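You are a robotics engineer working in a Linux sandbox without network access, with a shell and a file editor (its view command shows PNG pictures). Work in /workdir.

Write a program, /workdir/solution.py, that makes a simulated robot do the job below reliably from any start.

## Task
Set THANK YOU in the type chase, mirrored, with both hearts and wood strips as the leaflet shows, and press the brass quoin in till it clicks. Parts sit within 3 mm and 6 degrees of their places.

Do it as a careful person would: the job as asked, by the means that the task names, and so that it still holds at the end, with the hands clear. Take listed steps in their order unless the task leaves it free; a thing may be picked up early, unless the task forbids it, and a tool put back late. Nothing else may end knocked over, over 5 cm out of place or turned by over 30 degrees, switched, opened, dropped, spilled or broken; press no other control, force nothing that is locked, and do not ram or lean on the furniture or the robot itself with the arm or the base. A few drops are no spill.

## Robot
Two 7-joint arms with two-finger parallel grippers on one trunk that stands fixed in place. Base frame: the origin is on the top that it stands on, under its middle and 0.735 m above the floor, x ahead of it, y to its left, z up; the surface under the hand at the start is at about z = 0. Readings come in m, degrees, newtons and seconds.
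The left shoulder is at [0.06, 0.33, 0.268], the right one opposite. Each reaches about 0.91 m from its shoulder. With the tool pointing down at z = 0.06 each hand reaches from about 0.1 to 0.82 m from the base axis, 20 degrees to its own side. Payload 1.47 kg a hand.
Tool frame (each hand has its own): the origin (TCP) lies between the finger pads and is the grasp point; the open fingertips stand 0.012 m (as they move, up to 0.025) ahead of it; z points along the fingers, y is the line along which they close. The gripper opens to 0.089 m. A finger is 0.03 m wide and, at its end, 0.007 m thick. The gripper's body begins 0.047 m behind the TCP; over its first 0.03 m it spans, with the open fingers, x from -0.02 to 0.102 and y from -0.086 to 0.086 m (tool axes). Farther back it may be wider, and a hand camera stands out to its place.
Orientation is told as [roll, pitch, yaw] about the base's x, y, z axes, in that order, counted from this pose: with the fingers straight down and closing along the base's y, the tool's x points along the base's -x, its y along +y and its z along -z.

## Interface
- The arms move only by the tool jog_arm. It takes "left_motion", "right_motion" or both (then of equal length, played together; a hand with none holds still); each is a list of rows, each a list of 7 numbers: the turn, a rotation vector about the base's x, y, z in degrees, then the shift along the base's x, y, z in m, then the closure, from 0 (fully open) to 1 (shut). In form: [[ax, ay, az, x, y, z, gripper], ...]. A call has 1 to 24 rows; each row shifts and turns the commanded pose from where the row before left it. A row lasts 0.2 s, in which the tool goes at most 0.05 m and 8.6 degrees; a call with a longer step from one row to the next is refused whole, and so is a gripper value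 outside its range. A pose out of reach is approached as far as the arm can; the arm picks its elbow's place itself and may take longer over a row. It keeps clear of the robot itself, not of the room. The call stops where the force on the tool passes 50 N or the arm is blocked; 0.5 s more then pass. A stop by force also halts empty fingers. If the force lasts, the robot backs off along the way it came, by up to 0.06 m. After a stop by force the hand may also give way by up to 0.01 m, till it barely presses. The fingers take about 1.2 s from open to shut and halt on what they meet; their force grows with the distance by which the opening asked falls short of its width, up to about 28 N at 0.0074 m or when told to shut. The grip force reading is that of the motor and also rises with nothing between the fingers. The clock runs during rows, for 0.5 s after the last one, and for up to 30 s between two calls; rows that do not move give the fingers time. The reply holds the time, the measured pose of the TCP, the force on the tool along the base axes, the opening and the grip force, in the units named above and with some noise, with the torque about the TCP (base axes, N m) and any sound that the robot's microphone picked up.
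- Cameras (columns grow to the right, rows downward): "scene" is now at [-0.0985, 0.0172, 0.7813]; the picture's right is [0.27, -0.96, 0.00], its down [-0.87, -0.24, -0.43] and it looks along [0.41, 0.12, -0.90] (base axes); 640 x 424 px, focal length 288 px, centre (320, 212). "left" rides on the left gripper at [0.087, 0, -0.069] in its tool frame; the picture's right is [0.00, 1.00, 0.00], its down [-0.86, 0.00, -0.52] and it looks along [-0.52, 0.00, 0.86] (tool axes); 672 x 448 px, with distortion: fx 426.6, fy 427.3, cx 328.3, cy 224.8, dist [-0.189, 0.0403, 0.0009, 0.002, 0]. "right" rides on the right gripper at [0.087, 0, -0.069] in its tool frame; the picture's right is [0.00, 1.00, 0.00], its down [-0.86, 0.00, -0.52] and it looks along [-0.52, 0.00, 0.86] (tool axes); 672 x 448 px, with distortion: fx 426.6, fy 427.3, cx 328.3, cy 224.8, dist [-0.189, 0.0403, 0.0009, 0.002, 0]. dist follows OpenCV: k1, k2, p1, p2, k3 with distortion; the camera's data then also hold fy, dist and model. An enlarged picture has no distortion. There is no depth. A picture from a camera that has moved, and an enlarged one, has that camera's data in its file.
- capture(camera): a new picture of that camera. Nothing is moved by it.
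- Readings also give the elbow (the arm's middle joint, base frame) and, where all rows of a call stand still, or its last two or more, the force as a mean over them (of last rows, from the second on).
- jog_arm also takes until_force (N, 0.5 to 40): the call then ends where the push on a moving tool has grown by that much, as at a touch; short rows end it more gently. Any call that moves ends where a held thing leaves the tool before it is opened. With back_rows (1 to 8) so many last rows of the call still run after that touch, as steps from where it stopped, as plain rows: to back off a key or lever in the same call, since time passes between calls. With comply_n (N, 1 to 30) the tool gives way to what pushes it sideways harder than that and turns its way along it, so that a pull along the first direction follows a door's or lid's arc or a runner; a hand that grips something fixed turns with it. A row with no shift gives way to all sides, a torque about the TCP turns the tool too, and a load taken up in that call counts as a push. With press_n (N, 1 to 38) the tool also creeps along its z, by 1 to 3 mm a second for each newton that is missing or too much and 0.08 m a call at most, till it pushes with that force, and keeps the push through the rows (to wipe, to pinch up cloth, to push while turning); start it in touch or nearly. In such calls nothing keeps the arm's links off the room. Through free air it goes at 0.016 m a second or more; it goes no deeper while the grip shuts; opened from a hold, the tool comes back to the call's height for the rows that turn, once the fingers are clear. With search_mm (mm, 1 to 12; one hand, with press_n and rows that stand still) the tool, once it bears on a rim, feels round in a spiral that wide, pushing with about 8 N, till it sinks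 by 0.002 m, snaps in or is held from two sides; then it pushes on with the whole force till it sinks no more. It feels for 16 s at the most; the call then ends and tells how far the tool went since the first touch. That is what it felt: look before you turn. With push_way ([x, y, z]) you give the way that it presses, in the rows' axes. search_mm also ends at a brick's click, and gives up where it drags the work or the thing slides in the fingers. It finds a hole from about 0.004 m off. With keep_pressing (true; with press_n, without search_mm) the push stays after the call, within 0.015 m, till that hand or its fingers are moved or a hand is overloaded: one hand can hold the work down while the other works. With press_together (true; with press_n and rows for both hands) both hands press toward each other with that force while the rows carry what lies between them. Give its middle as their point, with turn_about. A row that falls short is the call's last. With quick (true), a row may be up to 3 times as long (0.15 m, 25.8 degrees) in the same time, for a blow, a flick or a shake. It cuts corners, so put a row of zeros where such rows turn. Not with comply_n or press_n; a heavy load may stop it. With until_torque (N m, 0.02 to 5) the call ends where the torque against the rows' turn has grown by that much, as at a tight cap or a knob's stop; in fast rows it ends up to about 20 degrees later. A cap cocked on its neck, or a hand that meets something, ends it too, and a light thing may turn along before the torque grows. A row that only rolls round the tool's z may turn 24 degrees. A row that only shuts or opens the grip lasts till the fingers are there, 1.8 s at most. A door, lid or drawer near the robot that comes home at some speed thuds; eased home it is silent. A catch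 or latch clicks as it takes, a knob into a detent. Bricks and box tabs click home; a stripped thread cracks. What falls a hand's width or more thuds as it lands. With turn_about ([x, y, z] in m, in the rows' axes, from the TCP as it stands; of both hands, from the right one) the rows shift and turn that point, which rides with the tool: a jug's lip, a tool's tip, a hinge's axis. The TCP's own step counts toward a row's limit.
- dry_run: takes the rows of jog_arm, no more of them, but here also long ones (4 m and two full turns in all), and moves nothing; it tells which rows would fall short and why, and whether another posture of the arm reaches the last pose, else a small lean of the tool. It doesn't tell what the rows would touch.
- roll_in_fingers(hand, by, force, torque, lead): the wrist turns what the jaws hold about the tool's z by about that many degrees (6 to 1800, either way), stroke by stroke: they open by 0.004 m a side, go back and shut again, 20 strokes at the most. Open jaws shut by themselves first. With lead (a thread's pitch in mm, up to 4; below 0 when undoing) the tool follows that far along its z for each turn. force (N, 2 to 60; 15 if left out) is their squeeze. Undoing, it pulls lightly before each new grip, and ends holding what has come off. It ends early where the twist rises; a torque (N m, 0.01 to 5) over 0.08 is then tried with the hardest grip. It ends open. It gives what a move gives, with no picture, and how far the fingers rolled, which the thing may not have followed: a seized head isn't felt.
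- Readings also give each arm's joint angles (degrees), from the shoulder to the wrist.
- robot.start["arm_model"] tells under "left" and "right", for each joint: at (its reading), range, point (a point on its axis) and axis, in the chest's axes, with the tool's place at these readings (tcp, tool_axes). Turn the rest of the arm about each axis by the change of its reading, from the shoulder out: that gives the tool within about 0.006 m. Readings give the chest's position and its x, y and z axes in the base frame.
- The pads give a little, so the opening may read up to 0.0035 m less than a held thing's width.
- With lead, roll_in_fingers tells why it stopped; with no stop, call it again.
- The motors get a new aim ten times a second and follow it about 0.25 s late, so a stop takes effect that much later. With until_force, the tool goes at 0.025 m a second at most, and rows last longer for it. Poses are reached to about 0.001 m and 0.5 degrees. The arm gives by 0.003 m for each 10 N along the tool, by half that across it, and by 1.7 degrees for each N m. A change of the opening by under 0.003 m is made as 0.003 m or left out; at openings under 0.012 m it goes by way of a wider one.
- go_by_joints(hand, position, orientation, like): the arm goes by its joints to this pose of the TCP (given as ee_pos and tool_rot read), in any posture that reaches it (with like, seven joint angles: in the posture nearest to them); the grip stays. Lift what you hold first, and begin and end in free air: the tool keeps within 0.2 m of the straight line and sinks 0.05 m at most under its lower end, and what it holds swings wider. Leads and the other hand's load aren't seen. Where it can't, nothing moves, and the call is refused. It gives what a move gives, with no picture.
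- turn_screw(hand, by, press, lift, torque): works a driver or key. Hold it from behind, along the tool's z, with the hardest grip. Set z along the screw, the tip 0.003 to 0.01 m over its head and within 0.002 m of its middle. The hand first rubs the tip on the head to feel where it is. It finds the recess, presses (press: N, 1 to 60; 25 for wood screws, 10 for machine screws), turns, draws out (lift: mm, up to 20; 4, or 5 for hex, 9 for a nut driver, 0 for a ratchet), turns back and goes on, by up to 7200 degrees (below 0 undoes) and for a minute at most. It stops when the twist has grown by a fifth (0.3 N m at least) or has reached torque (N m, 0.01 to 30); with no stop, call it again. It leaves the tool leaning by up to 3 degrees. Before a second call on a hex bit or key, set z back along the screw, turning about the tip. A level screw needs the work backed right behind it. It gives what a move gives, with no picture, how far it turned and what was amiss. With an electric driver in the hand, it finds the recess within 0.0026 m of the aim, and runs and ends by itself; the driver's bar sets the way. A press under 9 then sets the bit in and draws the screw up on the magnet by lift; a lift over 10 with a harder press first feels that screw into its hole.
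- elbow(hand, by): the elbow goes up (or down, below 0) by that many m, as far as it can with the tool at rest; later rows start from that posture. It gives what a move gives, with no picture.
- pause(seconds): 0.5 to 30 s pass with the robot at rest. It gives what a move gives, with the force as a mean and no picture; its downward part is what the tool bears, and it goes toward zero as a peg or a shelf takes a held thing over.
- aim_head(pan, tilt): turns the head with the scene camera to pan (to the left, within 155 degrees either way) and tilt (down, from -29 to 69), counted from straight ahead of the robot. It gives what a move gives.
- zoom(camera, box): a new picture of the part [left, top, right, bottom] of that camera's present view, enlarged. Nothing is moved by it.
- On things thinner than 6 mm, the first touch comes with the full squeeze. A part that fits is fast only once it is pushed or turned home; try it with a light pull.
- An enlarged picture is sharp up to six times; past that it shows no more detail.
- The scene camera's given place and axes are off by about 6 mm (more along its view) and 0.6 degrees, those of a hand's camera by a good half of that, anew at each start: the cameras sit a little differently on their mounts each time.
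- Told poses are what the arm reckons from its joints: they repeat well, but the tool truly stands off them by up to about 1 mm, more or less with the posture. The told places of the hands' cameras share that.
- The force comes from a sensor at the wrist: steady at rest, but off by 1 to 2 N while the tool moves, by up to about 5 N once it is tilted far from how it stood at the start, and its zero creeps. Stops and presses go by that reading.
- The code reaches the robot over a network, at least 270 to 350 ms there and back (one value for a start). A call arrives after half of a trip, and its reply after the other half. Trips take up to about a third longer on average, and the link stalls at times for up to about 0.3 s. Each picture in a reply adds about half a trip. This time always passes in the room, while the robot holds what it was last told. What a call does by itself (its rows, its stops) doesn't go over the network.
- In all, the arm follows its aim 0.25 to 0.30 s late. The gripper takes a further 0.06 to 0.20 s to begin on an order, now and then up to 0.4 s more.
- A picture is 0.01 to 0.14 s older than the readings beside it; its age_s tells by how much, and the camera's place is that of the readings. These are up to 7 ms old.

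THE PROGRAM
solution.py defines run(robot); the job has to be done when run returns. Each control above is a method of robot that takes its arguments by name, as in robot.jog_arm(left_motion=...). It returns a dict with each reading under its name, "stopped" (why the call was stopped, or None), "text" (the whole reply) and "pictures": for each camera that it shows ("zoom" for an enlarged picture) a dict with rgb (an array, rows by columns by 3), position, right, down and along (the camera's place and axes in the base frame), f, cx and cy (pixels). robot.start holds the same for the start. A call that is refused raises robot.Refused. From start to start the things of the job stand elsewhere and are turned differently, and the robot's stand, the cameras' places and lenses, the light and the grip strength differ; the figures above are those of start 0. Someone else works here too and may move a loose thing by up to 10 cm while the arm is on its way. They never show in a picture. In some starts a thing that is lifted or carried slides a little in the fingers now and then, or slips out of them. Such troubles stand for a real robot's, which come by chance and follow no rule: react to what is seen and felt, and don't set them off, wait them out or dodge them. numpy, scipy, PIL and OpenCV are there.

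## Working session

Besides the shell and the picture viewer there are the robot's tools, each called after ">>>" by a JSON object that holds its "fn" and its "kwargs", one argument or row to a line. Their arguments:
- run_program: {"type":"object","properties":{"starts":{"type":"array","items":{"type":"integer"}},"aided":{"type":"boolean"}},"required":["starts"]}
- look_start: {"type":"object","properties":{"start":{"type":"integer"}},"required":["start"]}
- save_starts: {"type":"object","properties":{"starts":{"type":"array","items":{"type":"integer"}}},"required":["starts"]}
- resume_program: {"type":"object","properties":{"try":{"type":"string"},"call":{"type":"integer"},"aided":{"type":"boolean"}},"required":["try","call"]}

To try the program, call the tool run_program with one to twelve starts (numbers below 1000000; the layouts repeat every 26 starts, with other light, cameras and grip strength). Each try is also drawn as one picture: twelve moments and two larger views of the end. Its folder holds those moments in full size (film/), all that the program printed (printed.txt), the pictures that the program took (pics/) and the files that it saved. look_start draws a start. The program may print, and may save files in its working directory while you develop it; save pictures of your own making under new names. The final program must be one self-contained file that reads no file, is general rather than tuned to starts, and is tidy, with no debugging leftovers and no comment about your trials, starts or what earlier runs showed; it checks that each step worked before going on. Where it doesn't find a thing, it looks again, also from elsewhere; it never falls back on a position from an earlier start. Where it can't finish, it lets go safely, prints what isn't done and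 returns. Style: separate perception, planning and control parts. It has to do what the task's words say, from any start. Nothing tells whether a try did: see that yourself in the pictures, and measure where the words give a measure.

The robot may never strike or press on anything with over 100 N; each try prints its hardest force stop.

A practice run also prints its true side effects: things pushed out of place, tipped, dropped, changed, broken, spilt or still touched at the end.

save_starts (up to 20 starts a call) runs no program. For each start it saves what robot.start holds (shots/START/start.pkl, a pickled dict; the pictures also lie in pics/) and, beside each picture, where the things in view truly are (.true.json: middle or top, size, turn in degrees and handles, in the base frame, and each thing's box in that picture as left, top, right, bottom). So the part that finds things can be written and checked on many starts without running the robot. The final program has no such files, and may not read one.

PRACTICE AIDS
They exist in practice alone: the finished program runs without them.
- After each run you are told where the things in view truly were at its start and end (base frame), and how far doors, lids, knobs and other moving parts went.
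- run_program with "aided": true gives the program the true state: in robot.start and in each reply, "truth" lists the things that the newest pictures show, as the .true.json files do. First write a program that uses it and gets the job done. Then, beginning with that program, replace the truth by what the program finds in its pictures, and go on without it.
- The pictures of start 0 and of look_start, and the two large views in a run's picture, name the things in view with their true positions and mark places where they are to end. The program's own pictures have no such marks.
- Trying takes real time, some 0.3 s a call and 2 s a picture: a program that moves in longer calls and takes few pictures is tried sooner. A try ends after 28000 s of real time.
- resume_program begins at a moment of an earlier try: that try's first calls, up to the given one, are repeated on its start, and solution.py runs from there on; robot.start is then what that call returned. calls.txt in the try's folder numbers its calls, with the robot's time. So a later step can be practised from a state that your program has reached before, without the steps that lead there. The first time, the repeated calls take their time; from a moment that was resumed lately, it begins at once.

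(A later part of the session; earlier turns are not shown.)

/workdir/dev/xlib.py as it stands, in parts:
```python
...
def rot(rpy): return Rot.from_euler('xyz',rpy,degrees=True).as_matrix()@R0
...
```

View /workdir/pics/m.png

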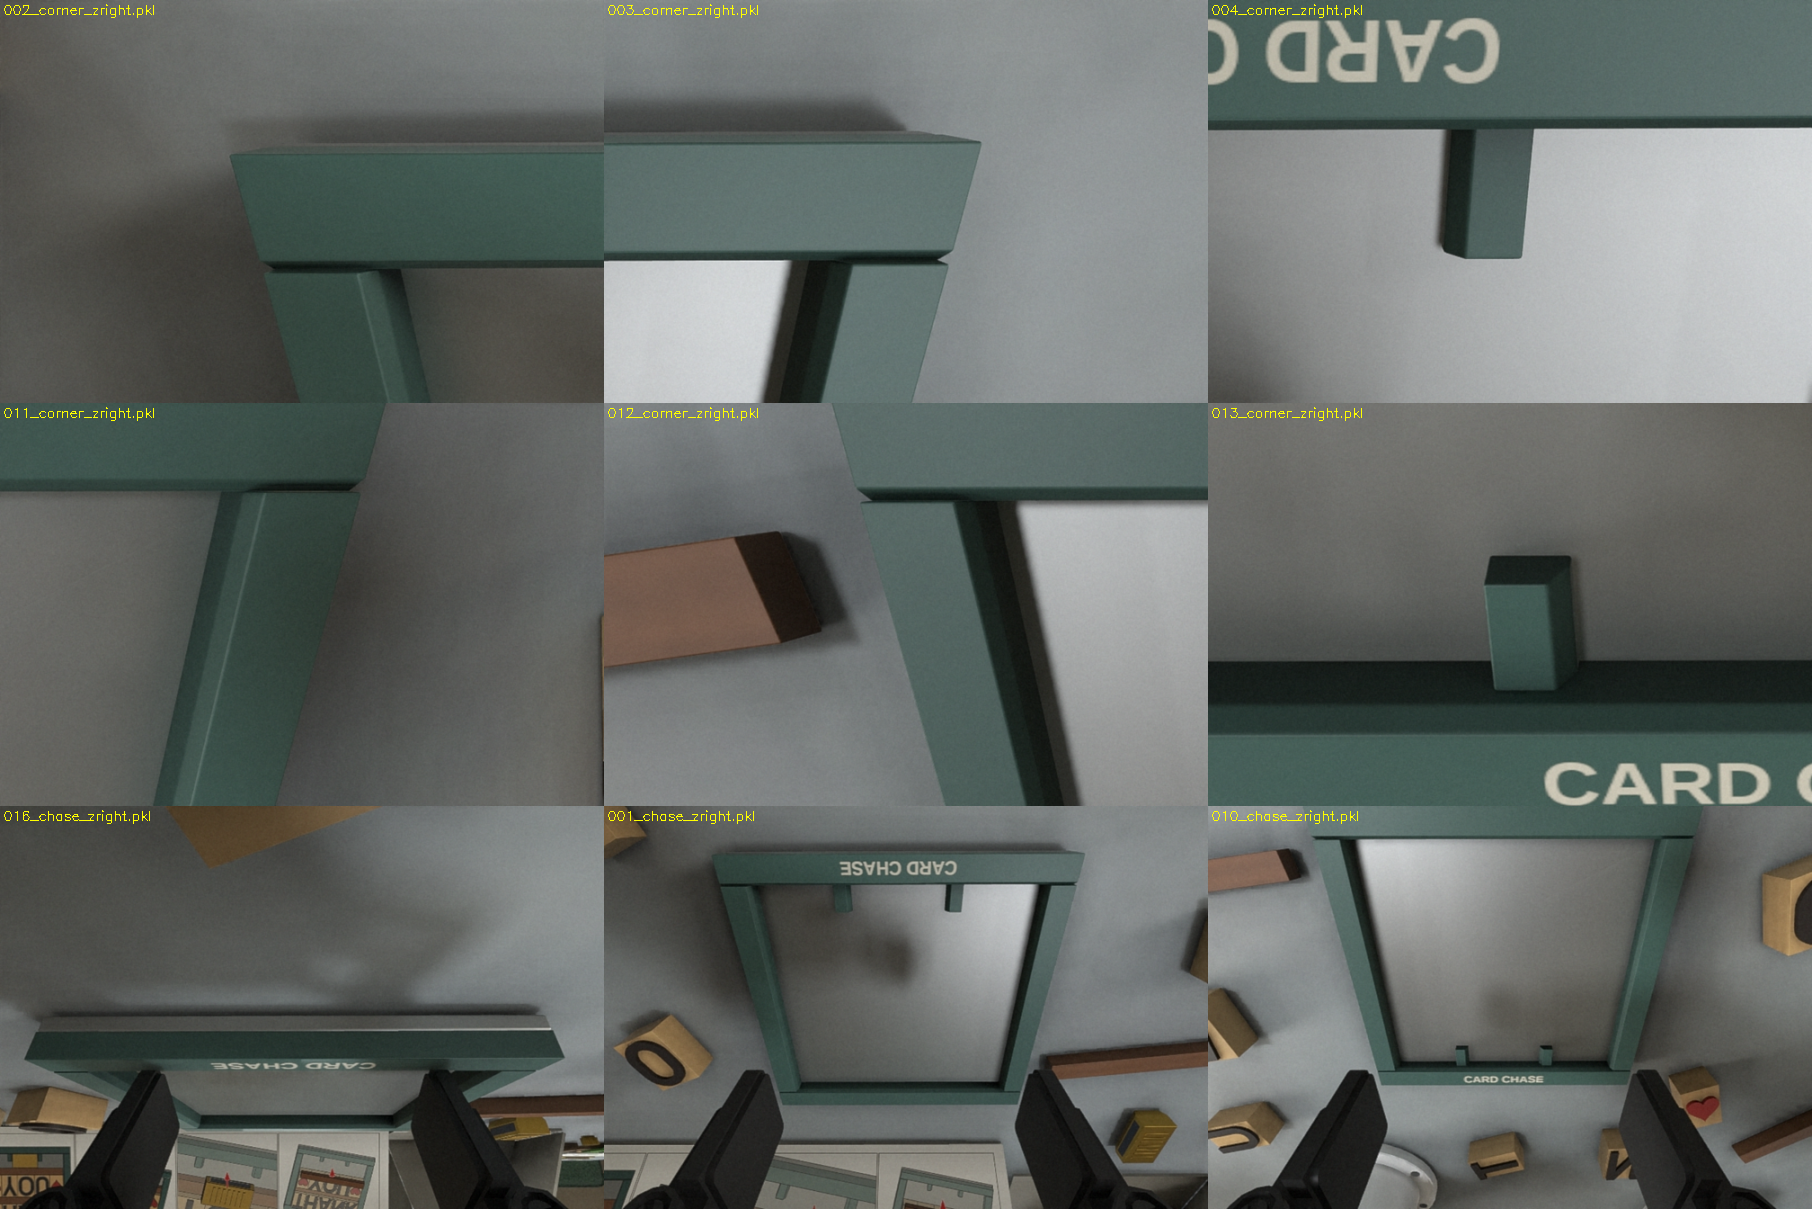

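View /workdir/pics/m2.png

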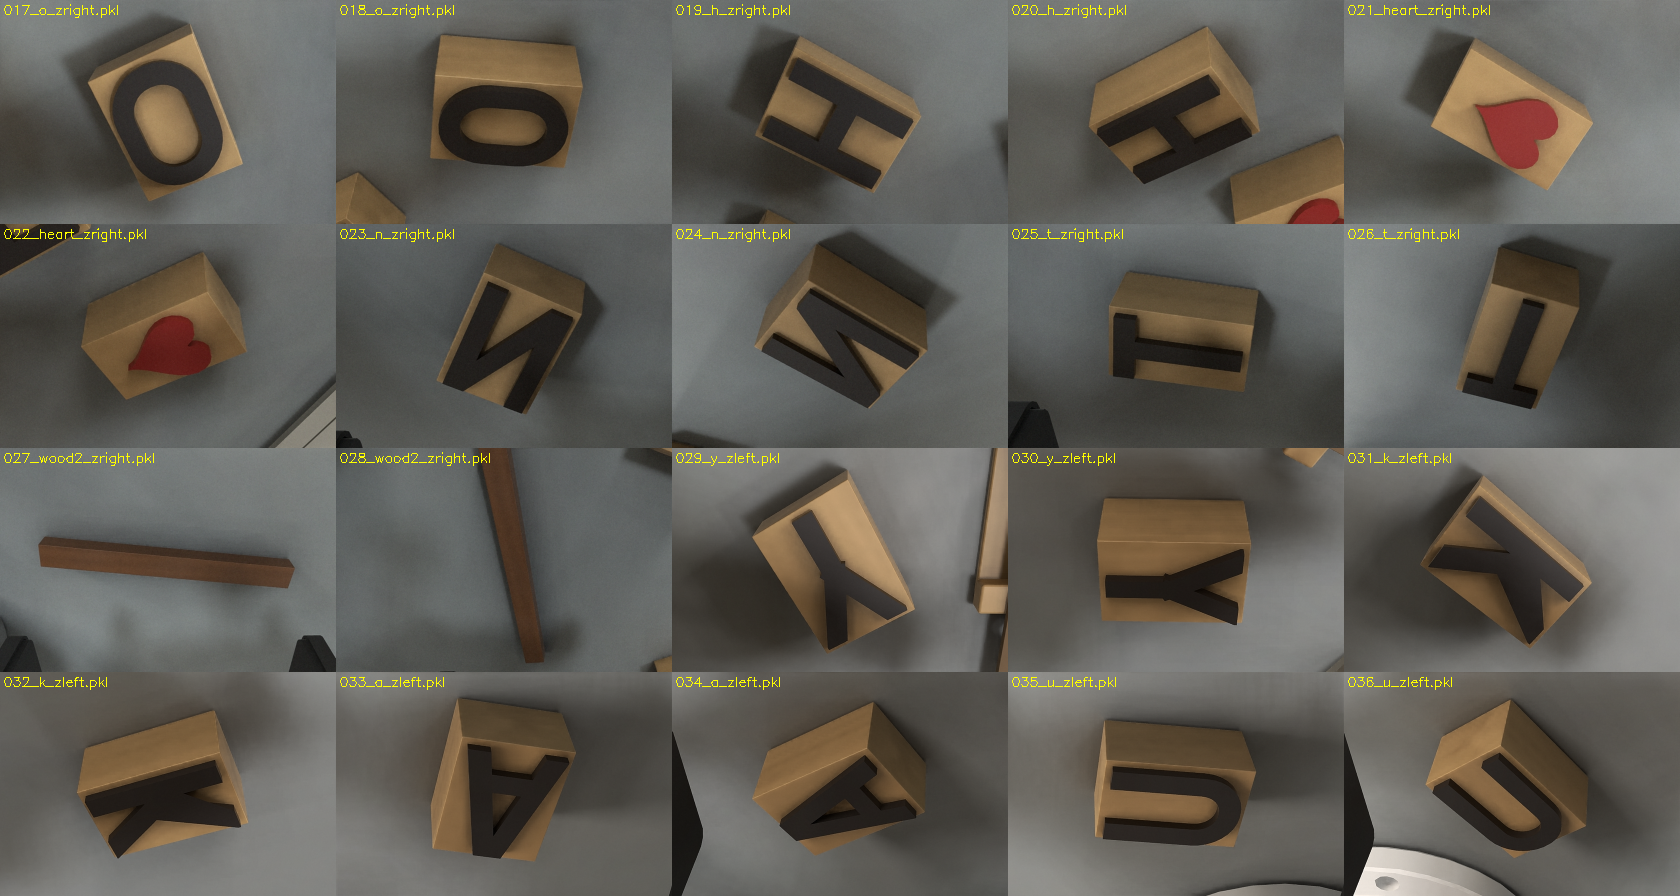

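```bash
cd /workdir; cat > dev/meas.py <<'E'
import numpy as np,cv2,pickle,glob
from scipy.spatial import ConvexHull
from scipy.spatial.transform import Rotation as Rot
from scipy.optimize import least_squares
class Cam:
    def __init__(s,p):
        s.rgb=p['rgb']; s.c=np.array(p['position'],float); A=np.array([p['right'],p['down'],p['along']],float)
        u,_,v=np.linalg.svd(A); s.A=u@v
        s.f=np.array([p['f'],p.get('fy',p['f'])]); s.pp=np.array([p['cx'],p['cy']]); s.d=np.array(p.get('dist',np.zeros(5)))
        s.img=cv2.GaussianBlur(np.sqrt(s.rgb.astype(np.float32)/255),(0,0),0.7)
    def pose(s,e=None):
        if e is None: return s.c,s.A
        return s.c+s.A.T@e[:3], Rot.from_rotvec(e[3:6]).as_matrix().T@s.A
    def proj(s,P,e=None):
        c,A=s.pose(e); q=(P-c)@A.T; z=np.maximum(q[...,2:],1e-3); u=q[...,:2]/z
        k1,k2,p1,p2,_=s.d; x,y=u[...,0],u[...,1]; r2=np.minimum(x*x+y*y,2.5); g=1+k1*r2+k2*r2*r2
        u=np.stack([x*g+2*p1*x*y+p2*(r2+2*x*x),y*g+p1*(r2+2*y*y)+2*p2*x*y],-1)
        k=1 if e is None or len(e)<7 else 1+e[6]
        return u*s.f*k+s.pp+OFF
    def back(s,uv,z,e=None):
        c,A=s.pose(e); u=(np.array(uv,float)-s.pp-OFF)/s.f
        d=np.concatenate([u,np.ones(u.shape[:-1]+(1,))],-1)@A
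        return c+d*((z-c[2])/d[...,2:])
OFF=np.array([-0.5,-0.5])
def planes(V): return np.unique(np.round(ConvexHull(V).equations,7),axis=0)
def hidden(P,eye,sols,eps=1e-4):
    h=np.zeros(len(P),bool); D=eye-P; L=np.linalg.norm(D,axis=1)
    for E in sols:
        a=P@E[:,:3].T+E[:,3]+eps; b=D@E[:,:3].T
        with np.errstate(all='ignore'): t=-a/b
        lo=np.where(b<0,t,0).max(1).clip(0); hi=np.where(b>0,t,1).min(1).clip(None,1)
        h|=(hi>lo)
    return h
def box(x0,x1,y0,y1,z0,z1): return np.array([[x,y,z] for x in(x0,x1) for y in(y0,y1) for z in(z0,z1)])
def search(cam,uv,n,rng):
    s=np.arange(-rng-1,rng+1.01,0.5); t=np.stack([-n[:,1],n[:,0]],1); prof=0
    for k in(-2,0,2):
        M=(uv[:,None]+k*t[:,None]+s[None,:,None]*n[:,None]).astype(np.float32)
        prof=prof+cv2.remap(cam.img,M[...,0],M[...,1],cv2.INTER_LINEAR)/3
    g=np.linalg.norm(prof[:,2:]-prof[:,:-2],axis=2); s=s[1:-1]
    pk=(g[:,1:-1]>=g[:,2:])&(g[:,1:-1]>=g[:,:-2])
    sc=np.sqrt(g[:,1:-1])*pk*np.exp(-0.5*(s[1:-1]/(rng*0.7))**2)
    i=sc.argmax(1)+1; r=np.arange(len(i)); a,b,c=g[r,i-1],g[r,i],g[r,i+1]
    return s[i]+0.25*(a-c)/np.minimum(a-2*b+c,-1e-9), b*(sc.max(1)>0)
def Rz(a): return Rot.from_euler('z',a).as_matrix()
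def load(pat): 
    out=[]
    for f in sorted(glob.glob(pat)):
        d=pickle.load(open(f,'rb')); c=Cam(d['pic']); c.name=f; c.hand='left' if 'left' in f else 'right'; c.state=d['state']; out.append(c)
    return out
def fingers(c):
    from xlib import rot
    p=np.array(c.state[c.hand+'_ee_pos']); R=rot(c.state[c.hand+'_tool_rot']); w=c.state[c.hand+'_grip_width']/2
    return [planes(box(-.02,.021,s*(w-.005),s*(w+.02),-.08,.03)@R.T+p) for s in(-1,1)]
def fit(cams,model,x0,sig,names,rngs,he0=None,vs=(0.0003,0.001),draw=None,hs=(0.004,0.007),dens=0.002):
    """model(x)->(edges Nx2x3, solids)"""
    nx=len(x0); he0=np.zeros(7) if he0 is None else he0
    v0=np.concatenate([x0,he0,np.zeros(6*len(cams))]); v=v0.copy()
    S=np.concatenate([sig,[hs[0]]*3,[hs[1]]*3,[1e-5 if len(hs)<3 else hs[2]],np.tile([vs[0]]*3+[vs[1]]*3,len(cams))])
    def ce(v,i):
        e=v[nx:nx+7].copy(); e[:6]+=v[nx+7+6*i:nx+13+6*i]; return e
    for rng in rngs:
        Ed,sols=model(v[:nx]); sols=[planes(s) for s in sols]; obs=[]
        L=np.linalg.norm(Ed[:,1]-Ed[:,0],axis=1); idx=np.concatenate([[i]*max(1,int(l/dens)) for i,l in enumerate(L)])
        fr=np.concatenate([(np.arange(max(1,int(l/dens)))+1)/(max(1,int(l/dens))+1) for l in L])[:,None]
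        P=Ed[idx,0]*(1-fr)+Ed[idx,1]*fr; T=(Ed[idx,1]-Ed[idx,0])/L[idx,None]
        for i,c in enumerate(cams):
            e=ce(v,i); uv=c.proj(P,e); t=c.proj(P+1e-4*T,e)-uv; t/=np.linalg.norm(t,axis=1)[:,None]+1e-12; n=np.stack([-t[:,1],t[:,0]],1)
            ok=(uv>5).all(1)&(uv<[667,443]).all(1)&~hidden(P,c.pose(e)[0],sols+fingers(c))
            k=np.flatnonzero(ok)
            if len(k)==0: obs.append((k,n[k],np.zeros(0),np.zeros(0))); continue
            dist=np.linalg.norm(P[k].mean(0)-c.c); r=max(2,rng*c.f[0]/dist)
            d,g=search(c,uv[k],n[k],r); good=g>0.008; k=k[good]
            obs.append((k,n[k],(uv[k]*n[k]).sum(1)+d[good],np.minimum(g[good]/0.03,1)/max(0.4,r/6)))
        def res(v,per=False):
            Ed,_=model(v[:nx]); P=Ed[idx,0]*(1-fr)+Ed[idx,1]*fr
            r=[((c.proj(P[k],ce(v,i))*n).sum(1)-d)*w for i,(c,(k,n,d,w)) in enumerate(zip(cams,obs))]
            if per: return r
            r=np.concatenate(r); r=np.sign(r)*np.sqrt(np.log1p(r*r))
            return np.concatenate([r*0.5,(v-v0)/S])
        v=least_squares(res,v,x_scale=S,max_nfev=6).x
    for nme,a in zip(names,v[:nx]): print(f'{nme}={a*1000:.2f}',end=' ')
    print('\nhand-eye',np.round(v[nx:nx+3]*1000,2),np.round(np.degrees(v[nx+3:nx+6]),3),v[nx+6])
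    print('view rms mm,deg',np.round(v[nx+7:].reshape(-1,6).std(0)*[1e3,1e3,1e3,57,57,57],3),'med res',np.round([np.median(abs(r)) if len(r) else 0 for r in res(v,True)],2))
    if draw:
        ims=[]
        Ed,_=model(v[:nx]); P=Ed[idx,0]*(1-fr)+Ed[idx,1]*fr
        for i,c in enumerate(cams):
            im=c.rgb[...,::-1].copy()
            for u in c.proj(P[obs[i][0]],ce(v,i)): cv2.circle(im,tuple(int(a) for a in np.round(u*16)),12,(0,0,255),-1,cv2.LINE_AA,4)
            ims.append(im)
        draw.extend(ims)
    for i,c in enumerate(cams): c.e=ce(v,i)
    return v[:nx],v[nx:nx+7]
def sheet(ims,f,cols=3,sc=0.9):
    ims=[cv2.resize(i,None,fx=sc,fy=sc,interpolation=cv2.INTER_AREA) for i in ims]
    while len(ims)%cols: ims.append(ims[0]*0)
    cv2.imwrite(f,np.vstack([np.hstack(ims[i:i+cols]) for i in range(0,len(ims),cols)]))
E
cat > dev/m1.py <<'E'
from meas import *
cams=load('../runs/006_start0/*chase*')+load('../runs/006_start0/*corner*')+load('../runs/005_start0/*chase*')
def outer(x):
    W,D,H=.087,.0835,.018
    c=np.array([[W,D,H],[-W,D,H],[-W,-D,H],[W,-D,H]])
    E=np.array([[c[i],c[(i+1)%4]] for i in range(4)])
    return E@Rz(x[2]).T+[x[0],x[1],0],[]
x,he=fit([c for c in cams if 'chase' in c.name and '016' not in c.name],outer,[.29,.2,-np.pi/2],[.001,.001,.01],'x y a'.split(),[.005,.004,.003,.002,.001,.001],vs=(.0002,.0005),dens=.005)
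names='x y a W D H F wi di c ch li lo ll lh lc lch'.split()
def chase(x):
    px,py,a,W,D,H,F,wi,di,c,ch,li,lo,ll,lh,lc,lch=x
    E=[];S=[box(-W,W,-D,D,0,F)]
    for s in(1,-1):
        pr=[(W,F),(W,H),(wi+c,H),(wi,H-ch),(wi,F)]
        S.append(np.array([[s*u,y,z] for u,z in pr for y in(-di,di)]))
        E+=[[[s*u,-di+.002,z],[s*u,di-.002,z]] for u,z in pr]
        pr=[(D,F),(D,H),(di+c,H),(di,H-ch),(di,F)]
        S.append(np.array([[y,s*u,z] for u,z in pr for y in(-W,W)]))
        E+=[[[-wi+.002,s*u,z],[wi-.002,s*u,z]] for u,z in pr]
        pr=[(lo,F),(lo,lh),(li+lc,lh),(li,lh-lch),(li,F)]
        S.append(np.array([[s*u,y,z] for u,z in pr for y in(-di,-di+ll)]))
        E+=[[[s*u,-di,z],[s*u,-di+ll,z]] for u,z in pr]
        E+=[[[s*pr[i-1][0],-di+ll,pr[i-1][1]],[s*pr[i][0],-di+ll,pr[i][1]]] for i in range(5)]
        E+=[[[s*pr[1][0],-di,lh],[s*pr[2][0],-di,lh]]]
    R=Rz(a); o=[px,py,0]
    return np.array(E)@R.T+o,[s@R.T+o for s in S]
x0=np.array([*x,.087,.0835,.018,.006,.073,.0695,.002,.004,.025,.031,.013,.012,.0015,.002])
sig=[.001,.001,.01,.0001,.0001,.0002]+[.002]*11
dr=[None]
x,he=fit(cams,chase,x0,sig,names,[.002,.0015,.001,.001,.0007,.0005,.0004],he0=he,draw=dr)
sheet([d for d,c in zip(dr[1:],cams) if any(k in c.name for k in('003_co','004_co','013_co','012_co','016_ch','010_ch'))],'../pics/m.png')
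pickle.dump((x,he),open('chase.pkl','wb'))
E
cd dev; time python3 m1.py
```

```text
x=288.77 y=199.98 a=-1569.30 
hand-eye [ 1.17 -0.46 -1.56] [-0.079 -0.251  0.104] -8.581735844286653e-09
view rms mm,deg [0.126 0.133 0.153 0.011 0.01  0.006] med res [0.39 0.54 0.27 0.18 0.22 0.2  0.32 0.18 0.26 0.3  0.42 0.25 0.19 0.26
 0.4  0.27 0.79 0.22]
x=288.85 y=199.96 a=-1570.05 W=86.97 D=83.53 H=17.82 F=8.24 wi=73.07 di=69.56 c=1.51 ch=2.87 li=24.64 lo=32.91 ll=13.98 lh=12.79 lc=1.99 lch=4.27 
hand-eye [ 1.1  -0.35 -1.28] [-0.042 -0.238  0.155] -2.2126595370071698e-07
view rms mm,deg [0.105 0.15  0.143 0.042 0.031 0.019] med res [0.45 0.39 0.34 0.32 0.34 0.31 0.38 0.45 0.44 0.39 0.59 0.62 0.51 0.73
 0.6  0.68 0.48 0.52 0.3  0.49 0.38 0.47 0.37 0.38 0.36]
real	0m30.185s
user	0m43.366s
sys	0m1.022s
```

View /workdir/pics/m.png

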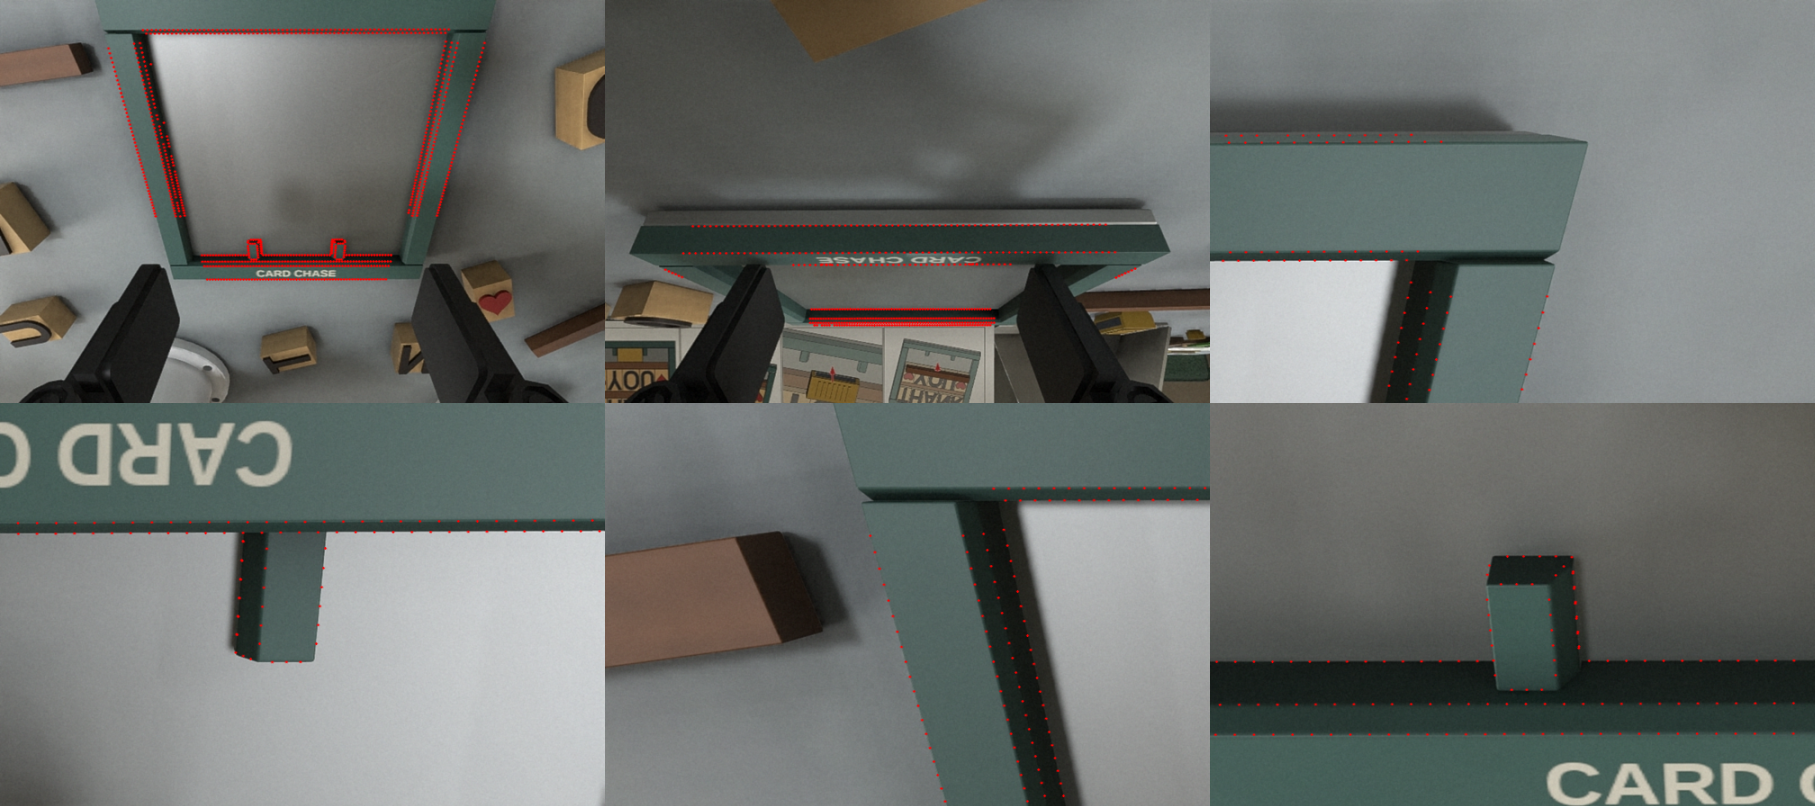

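```bash
cd /workdir/dev; cat > m2.py <<'E'
from meas import *
import json
T={}
for t in json.load(open('../shots/0/pics/000_scene.true.json'))['things']:
    n=t['name'].split()[1] if 'letter' in t['name'] else t['name'].split()[0]
    T[n+('2' if n in T else '')]=t
_,heR=pickle.load(open('chase.pkl','rb'))
def boxedges(w,l,h):
    c=np.array([[w,l],[-w,l],[-w,-l],[w,-l]])/2
    E=[]
    for i in range(4):
        E+=[[[*c[i],h],[*c[i-1],h]],[[*c[i],0],[*c[i-1],0]],[[*c[i],0],[*c[i],h]]]
    return np.array(E),box(-w/2,w/2,-l/2,l/2,0,h)
res={};rect=[];dr=[None]
for hand,ns in(('right',['o','h','heart','n','t']),('left',['y','k','a','u'])):
    cams=sum([load(f'../runs/006_start0/*_{n}_z*') for n in ns],[])
    def model(x):
        E=[];S=[]
        for i,n in enumerate(ns):
            px,py,a,w,l=x[1+5*i:6+5*i]; e,s=boxedges(w,l,x[0]); R=Rz(a)
            E.append(e@R.T+[px,py,0]); S.append(s@R.T+[px,py,0]); S.append(box(-w/2+.002,w/2-.002,-l/2+.002,l/2-.002,0.01,.023)@R.T+[px,py,0])
        return np.concatenate(E),S
    x0=[.02];sig=[.001];names=['hb']
    for n in ns:
        t=T[n]; x0+=[*t['centre'][:2],np.radians(t['yaw']),*t['size'][:2]]; sig+=[.002,.002,.02,.0003,.0003]; names+=[n+'_x','y','a','w','l']
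    x,he=fit(cams,model,np.array(x0),sig,names,[.004,.003,.002,.0015,.001,.0007,.0005],he0=heR if hand=='right' else None,hs=(.0003,.001) if hand=='right' else(.003,.006),draw=dr,vs=(.0004,.001))
    for i,n in enumerate(ns):
        px,py,a,w,l=x[1+5*i:6+5*i]; res[n]=(x[1+5*i:6+5*i],cams[2*i:2*i+2])
        X,Y=np.meshgrid((np.arange(380)-189.5)/1e4,-(np.arange(460)-229.5)/1e4)
        P=np.stack([X,Y,X*0+.023],-1)@Rz(a).T+[px,py,0]
        ii=[]
        for c in cams[2*i:2*i+2]:
            uv=c.proj(P,c.e).astype(np.float32); ii.append(cv2.remap(c.rgb[...,::-1],uv[...,0],uv[...,1],cv2.INTER_LINEAR))
        im=(np.maximum(*ii)*1.3).clip(0,255).astype(np.uint8)
        for g in range(40,380,50): cv2.line(im,(g,0),(g,459),(255,200,0) if g==190 else (110,110,110),1)
        for g in range(30,460,50): cv2.line(im,(0,g),(379,g),(255,200,0) if g==230 else (110,110,110),1)
        rect.append(im)
pickle.dump(res,open('blocks.pkl','wb'))
sheet(rect,'../pics/m.png',5,1)
E
time python3 m2.py
```

```text
hb=19.80 o_x=328.44 y=39.33 a=1985.11 w=33.01 l=42.01 h_x=306.38 y=-48.42 a=-485.78 w=28.02 l=42.17 heart_x=367.29 y=-63.63 a=-532.26 w=25.90 l=42.09 n_x=116.07 y=99.19 a=1628.74 w=30.03 l=42.02 t_x=113.64 y=207.11 a=354.60 w=25.93 l=42.08 
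hand-eye [ 1.04 -0.59 -1.28] [-0.001 -0.273  0.152] -2.654006624215006e-07
view rms mm,deg [0.111 0.106 0.307 0.02  0.012 0.011] med res [0.34 0.6  0.36 0.43 0.28 0.4  0.8  0.26 0.52 0.25]
hb=19.73 y_x=407.58 y=511.60 a=-1059.66 w=30.95 l=42.04 k_x=269.44 y=525.74 a=2447.41 w=27.95 l=42.02 a_x=251.75 y=392.64 a=1752.17 w=31.90 l=42.09 u_x=152.57 y=411.84 a=249.65 w=29.01 l=42.09 
hand-eye [ 0.32 -1.59  5.64] [0.081 0.264 0.057] 2.3860842405918617e-08
view rms mm,deg [0.097 0.09  0.131 0.016 0.021 0.012] med res [0.43 0.66 0.24 0.41 0.41 0.4  0.43 0.25]
real	0m7.302s
user	0m12.671s
sys	0m0.329s
```

View /workdir/pics/m.png

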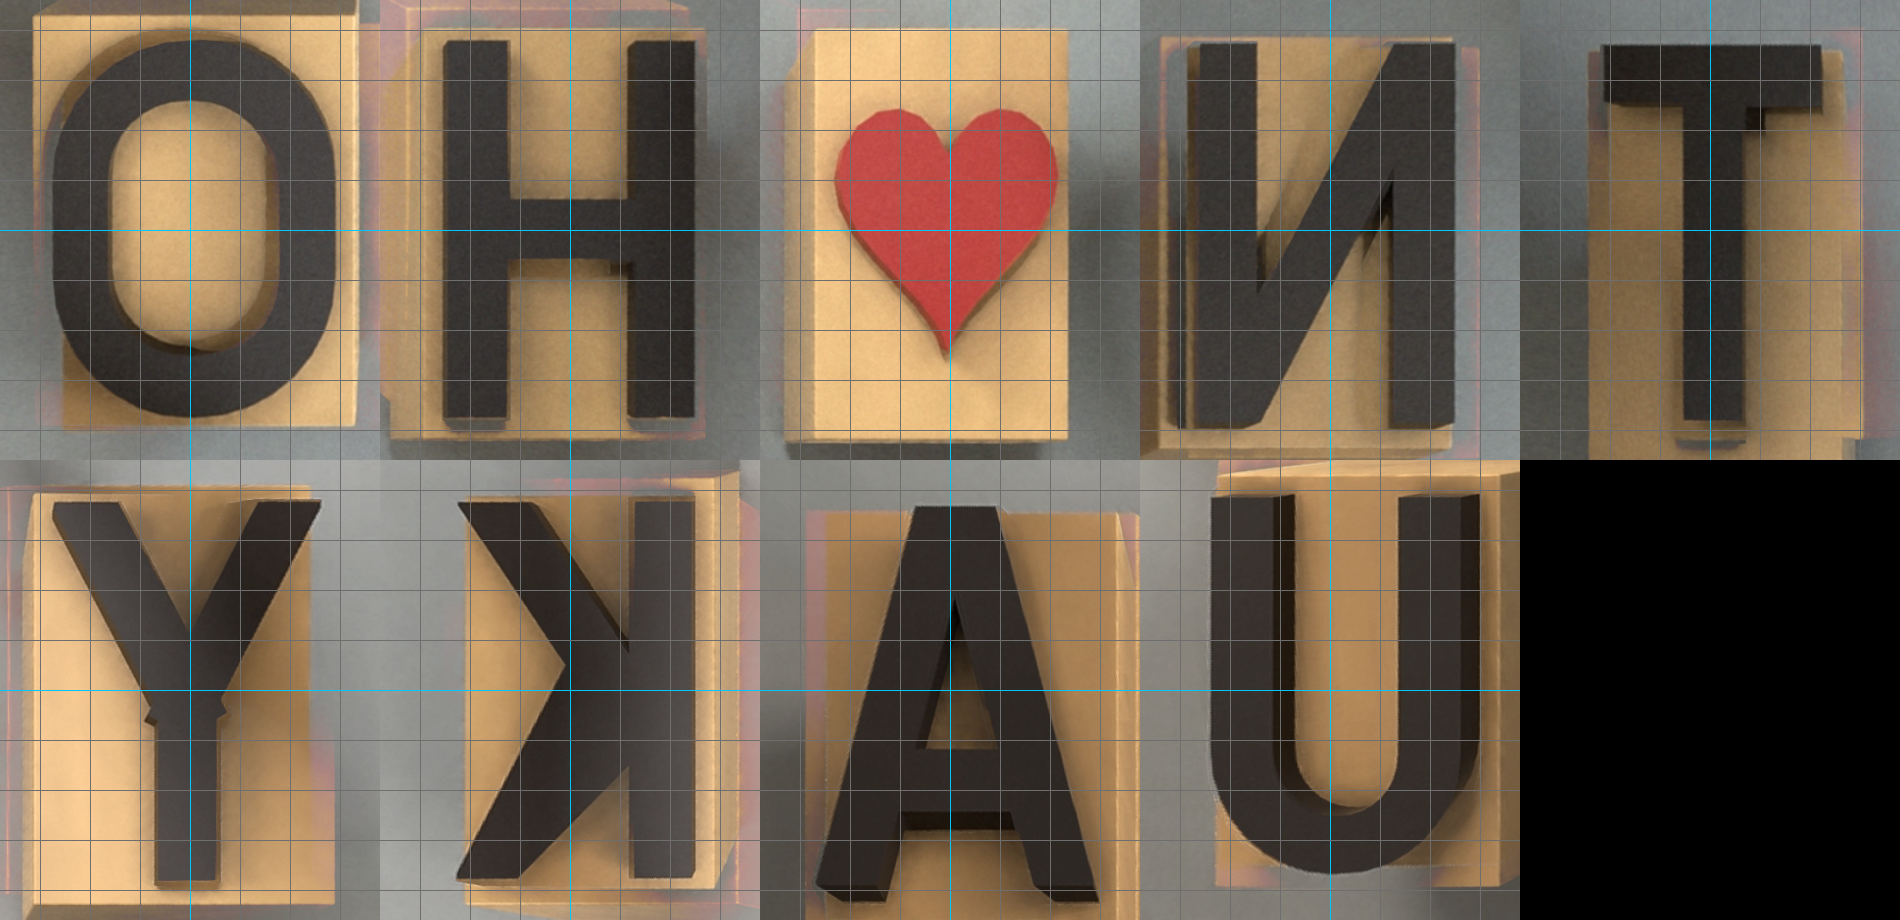

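```bash
cd /workdir/dev; cat > m3.py <<'E'
from meas import *
res=pickle.load(open('blocks.pkl','rb'))
mx=lambda p:p+[(-x,y) for x,y in p[::-1] if x!=0]
def my(p): return p+[(x,-y) for x,y in p[::-1] if y!=0]
def quad(p): return mx(my(p))
G={
't':([3.1,11,19,12.8],lambda a,b,h,c:[mx([(b,h),(b,c),(a,c),(a,-h)])]),
'h':([12.5,6.3,19,3.1],lambda a,b,h,c:[quad([(b,c),(b,h),(a,h)])]),
'n':([13,6.8,19,6.5,6],lambda a,b,h,c,d:[[(-a,h),(-b,h),(-b,-c),(d,h),(a,h),(a,-h),(b,-h),(b,c),(-d,-h),(-a,-h)]]),
'a':([4.3,14,19,7,4.7,12,4.1,6,9],lambda a,b,h,c,d,e,f,g,i:[mx([(a,h),(b,-h),(c,-h),(d,-e)]),[(0,i),(-f,-g),(f,-g)]]),
'y':([6.5,6.7,13.3,19,3.1,1,4,2.5,3.3],lambda a,b,c,h,d,e,f,g,i:[mx([(0,a),(b,h),(c,h),(d,-e),(f,-g),(d,-i),(d,-h)])]),
'k':([12.2,6,19,4,7.5,5.3,11.5,0.4,2.5,11.5,3.8],lambda a,b,h,c,d,e,f,g,i,j,k:[[(b,h),(a,h),(a,-h),(b,-h),(b,-d),(-e,-h),(-f,-h),(-g,i),(-j,h),(-k,h),(b,c)]]),
}
def arc(a,b,y0,n=6): return [(a*np.sin(t),y0+b*np.cos(t)) for t in np.linspace(0,np.pi/2,n+1)]
def q4(p):
    p=[(0 if abs(x)<1e-9 else x,y) for x,y in p]; return quad(p)
G['o']=([14.3,14,5,8.3,8,5],lambda a,b,c,d,e,f:[q4(arc(a,b,c)),q4(arc(d,e,f))[::-1]])
G['u']=([12.5,12.5,6,6.3,6.3,6,19],lambda a,b,c,d,e,f,h:[mx([(x,-y) for x,y in arc(d,e,f)]+[(d,h),(a,h)]+[(x,-y) for x,y in arc(a,b,c)][::-1])])
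hp=[(2,10.8),(5,12.1),(8,11.2),(10.2,8.6),(11,5.2),(10.2,1.4),(7.6,-2.6),(2.6,-8.2)]
def heart(a,b,*r):
    c=np.array([3,3.]); return [mx([(0,a)]+[tuple(c+(np.array(p)-c)*(1+k/8)) for p,k in zip(hp,r)]+[(0,-b)])]
G['heart']=([8,12.3]+[0]*8,heart)
W=dict(t=26,h=29,a=32,n=30,k=28,y=31,o=33,u=29,heart=26)
ims=[]
for n,(g0,fn) in G.items():
    p,cams=res[n]
    if n=='h': p=p.copy(); p[:2]+=Rz(p[2])[:2,0]*-0.0002
    v0=np.array([*p[:3],.023,*np.array(g0)/1000]); v=v0.copy(); S=np.array([.0003,.0003,.005,.0003]+[.001]*len(g0))
    def edges(v,c,sel=None):
        R=Rz(v[2]); o=np.array([v[0],v[1],0]); eye=R.T@(c.pose(c.e)[0]-o); E=[];N=[];loops=[np.array(l,float)/1000 for l in fn(*v[4:]*1000)]
        for l in loops:
            for a,b in zip(l,np.roll(l,-1,0)):
                d=b-a; nn=np.array([-d[1],d[0]])/np.linalg.norm(d); z=.02 if nn@(eye[:2]-a)>0 else v[3]
                E.append([[*a,z],[*b,z]]); N.append(nn)
        w=W[n]/2000;l=.021;cs=np.array([[-w,l],[w,l],[w,-l],[-w,-l]])
        for a,b in zip(cs,np.roll(cs,-1,0)):
            d=b-a; nn=np.array([-d[1],d[0]])/np.linalg.norm(d); z=0.0002 if nn@(eye[:2]-a)>0 else .0198
            E.append([[*a,z],[*b,z]]); N.append(nn)
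        return np.array(E),R,o,eye,loops
    for rng in(.001,.0008,.0005,.0004,.0003):
        obs=[]
        for c in cams:
            E,R,o,eye,loops=edges(v,c); L=np.linalg.norm(E[:,1]-E[:,0],axis=1); m=np.maximum(1,(L/.001).astype(int))
            idx=np.repeat(np.arange(len(E)),m); fr=np.concatenate([(np.arange(k)+1)/(k+1) for k in m])[:,None]
            Pl=E[idx,0]*(1-fr)+E[idx,1]*fr; ok=np.ones(len(Pl),bool)
            for zz in(.021,.022,.0229):
                Q=Pl+(eye-Pl)*((zz-Pl[:,2])/(eye[2]-Pl[:,2]))[:,None]
                ins=sum(np.array([cv2.pointPolygonTest((l*1000).astype(np.float32),(float(q[0]*1000),float(q[1]*1000)),False)>0 for q in Q]).astype(int) for l in loops)%2==1
                ok&=~(ins&(Pl[:,2]<.0205))
            P=Pl@R.T+o; T=(E[idx,1]-E[idx,0])@R.T; uv=c.proj(P,c.e); t=c.proj(P+1e-2*T,c.e)-uv; t/=np.linalg.norm(t,axis=1)[:,None]; nn=np.stack([-t[:,1],t[:,0]],1)
            d,g=search(c,uv,nn,rng*c.f[0]/.17); ok&=g>.01
            obs.append((idx[ok],fr[ok],nn[ok],((uv*nn).sum(1)+d)[ok]))
        def rs(v):
            r=[]
            for c,(idx,fr,nn,d) in zip(cams,obs):
                E,R,o,_,_=edges(v,c); r.append((c.proj((E[idx,0]*(1-fr)+E[idx,1]*fr)@R.T+o,c.e)*nn).sum(1)-d)
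            r=np.concatenate(r); return np.concatenate([np.sign(r)*np.sqrt(np.log1p(r*r)),(v-v0)/S])
        v=least_squares(rs,v,x_scale=S,max_nfev=8).x
    print(n,'top',round(v[3]*1000,2),np.round(v[4:]*1000,2),'med',np.median(abs(rs(v))).round(2))
    if n=='heart': print(np.round(fn(*v[4:]*1000)[0][:10],1).tolist())
    c=cams[1]; im=c.rgb[...,::-1].copy(); E,R,o,_,_=edges(v,c); idx,fr,_,_=obs[1]
    for u in c.proj((E[idx,0]*(1-fr)+E[idx,1]*fr)@R.T+o,c.e): cv2.circle(im,tuple(int(a) for a in np.round(u*16)),14,(0,255,0),-1,cv2.LINE_AA,4)
    ims.append(im[20:430,130:560])
sheet(ims,'../pics/m.png',5,0.85)
E
time python3 m3.py
cat > m4.py <<'E'
from meas import *
cams=load('../runs/005_start0/*quoin*')
def model(x):
    px,py,a,w,l,h,c,ch,c2=x
    pr=[(l,h),(l,ch),(l-c,0),(-l+c,0),(-l,ch),(-l,h)]
    V=lambda s,i:[s*(w-(c2 if pr[i][1]==0 else 0)),*pr[i]]
    E=[[V(-1,i),V(1,i)] for i in range(6)]+[[V(s,i),V(s,i-1)] for i in range(6) for s in(1,-1)]
    return np.array(E)@Rz(a).T+[px,py,0],[np.array([V(s,i) for i in range(6) for s in(1,-1)])@Rz(a).T+[px,py,0]]
dr=[None]
he=np.array([.00032,-.00159,.00564,*np.radians([0.081,0.264,0.057]),0])
fit(cams,model,np.array([.4225,.4047,0,.024,.013,.0167,.002,.004,0]),[.002,.002,.02,.0005,.0005,.0005,.001,.001,.001],'x y a w l h c ch c2'.split(),[.003,.002,.001,.001,.0006,.0004],he0=he,hs=(.0005,.002),draw=dr,dens=.001)
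sheet(dr[2::2],'../pics/m2.png',3,.9)
E
python3 m4.py
```

```text
t top 22.39 [ 3.16 11.06 19.15 12.82] med 0.18
h top 22.49 [12.54  6.31 19.05  3.11] med 0.23
n top 22.41 [13.06  6.8  19.09  6.25  6.41] med 0.18
a top 22.4 [ 4.26 14.22 19.08  7.73  5.76 11.69  4.17  5.32 10.42] med 0.26
y top 22.5 [ 5.82  6.93 13.97 19.09  3.14  1.75  4.17  1.77  3.28] med 0.19
k top 22.25 [12.05  5.69 19.06  3.63  7.73  5.55 12.62  1.28  2.71 12.25  4.55] med 0.34
o top 22.16 [14.63 13.85  5.35  8.23  7.7   5.14] med 0.35
u top 22.49 [12.56 12.1   7.13  6.29  5.97  6.91 19.08] med 0.19
heart top 22.51 [ 7.54 11.43  0.18  0.21  0.3   0.22  0.1  -0.09 -0.36 -0.54] med 0.25
[[0.0, 7.5], [2.0, 11.0], [5.1, 12.3], [8.2, 11.5], [10.4, 8.8], [11.1, 5.2], [10.1, 1.4], [7.4, -2.4], [2.6, -7.4], [0.0, -11.4]]
x=422.70 y=404.64 a=7.86 w=24.02 l=12.93 h=16.04 c=2.44 ch=5.25 c2=0.62 
hand-eye [ 0.6  -1.67  5.53] [ 0.084  0.155 -0.029] 4.419899217363959e-09
view rms mm,deg [0.042 0.125 0.301 0.013 0.006 0.015] med res [0.39 0.66 0.73 0.47 0.44 0.78]
real	0m3.471s
user	0m3.923s
sys	0m0.079s
```

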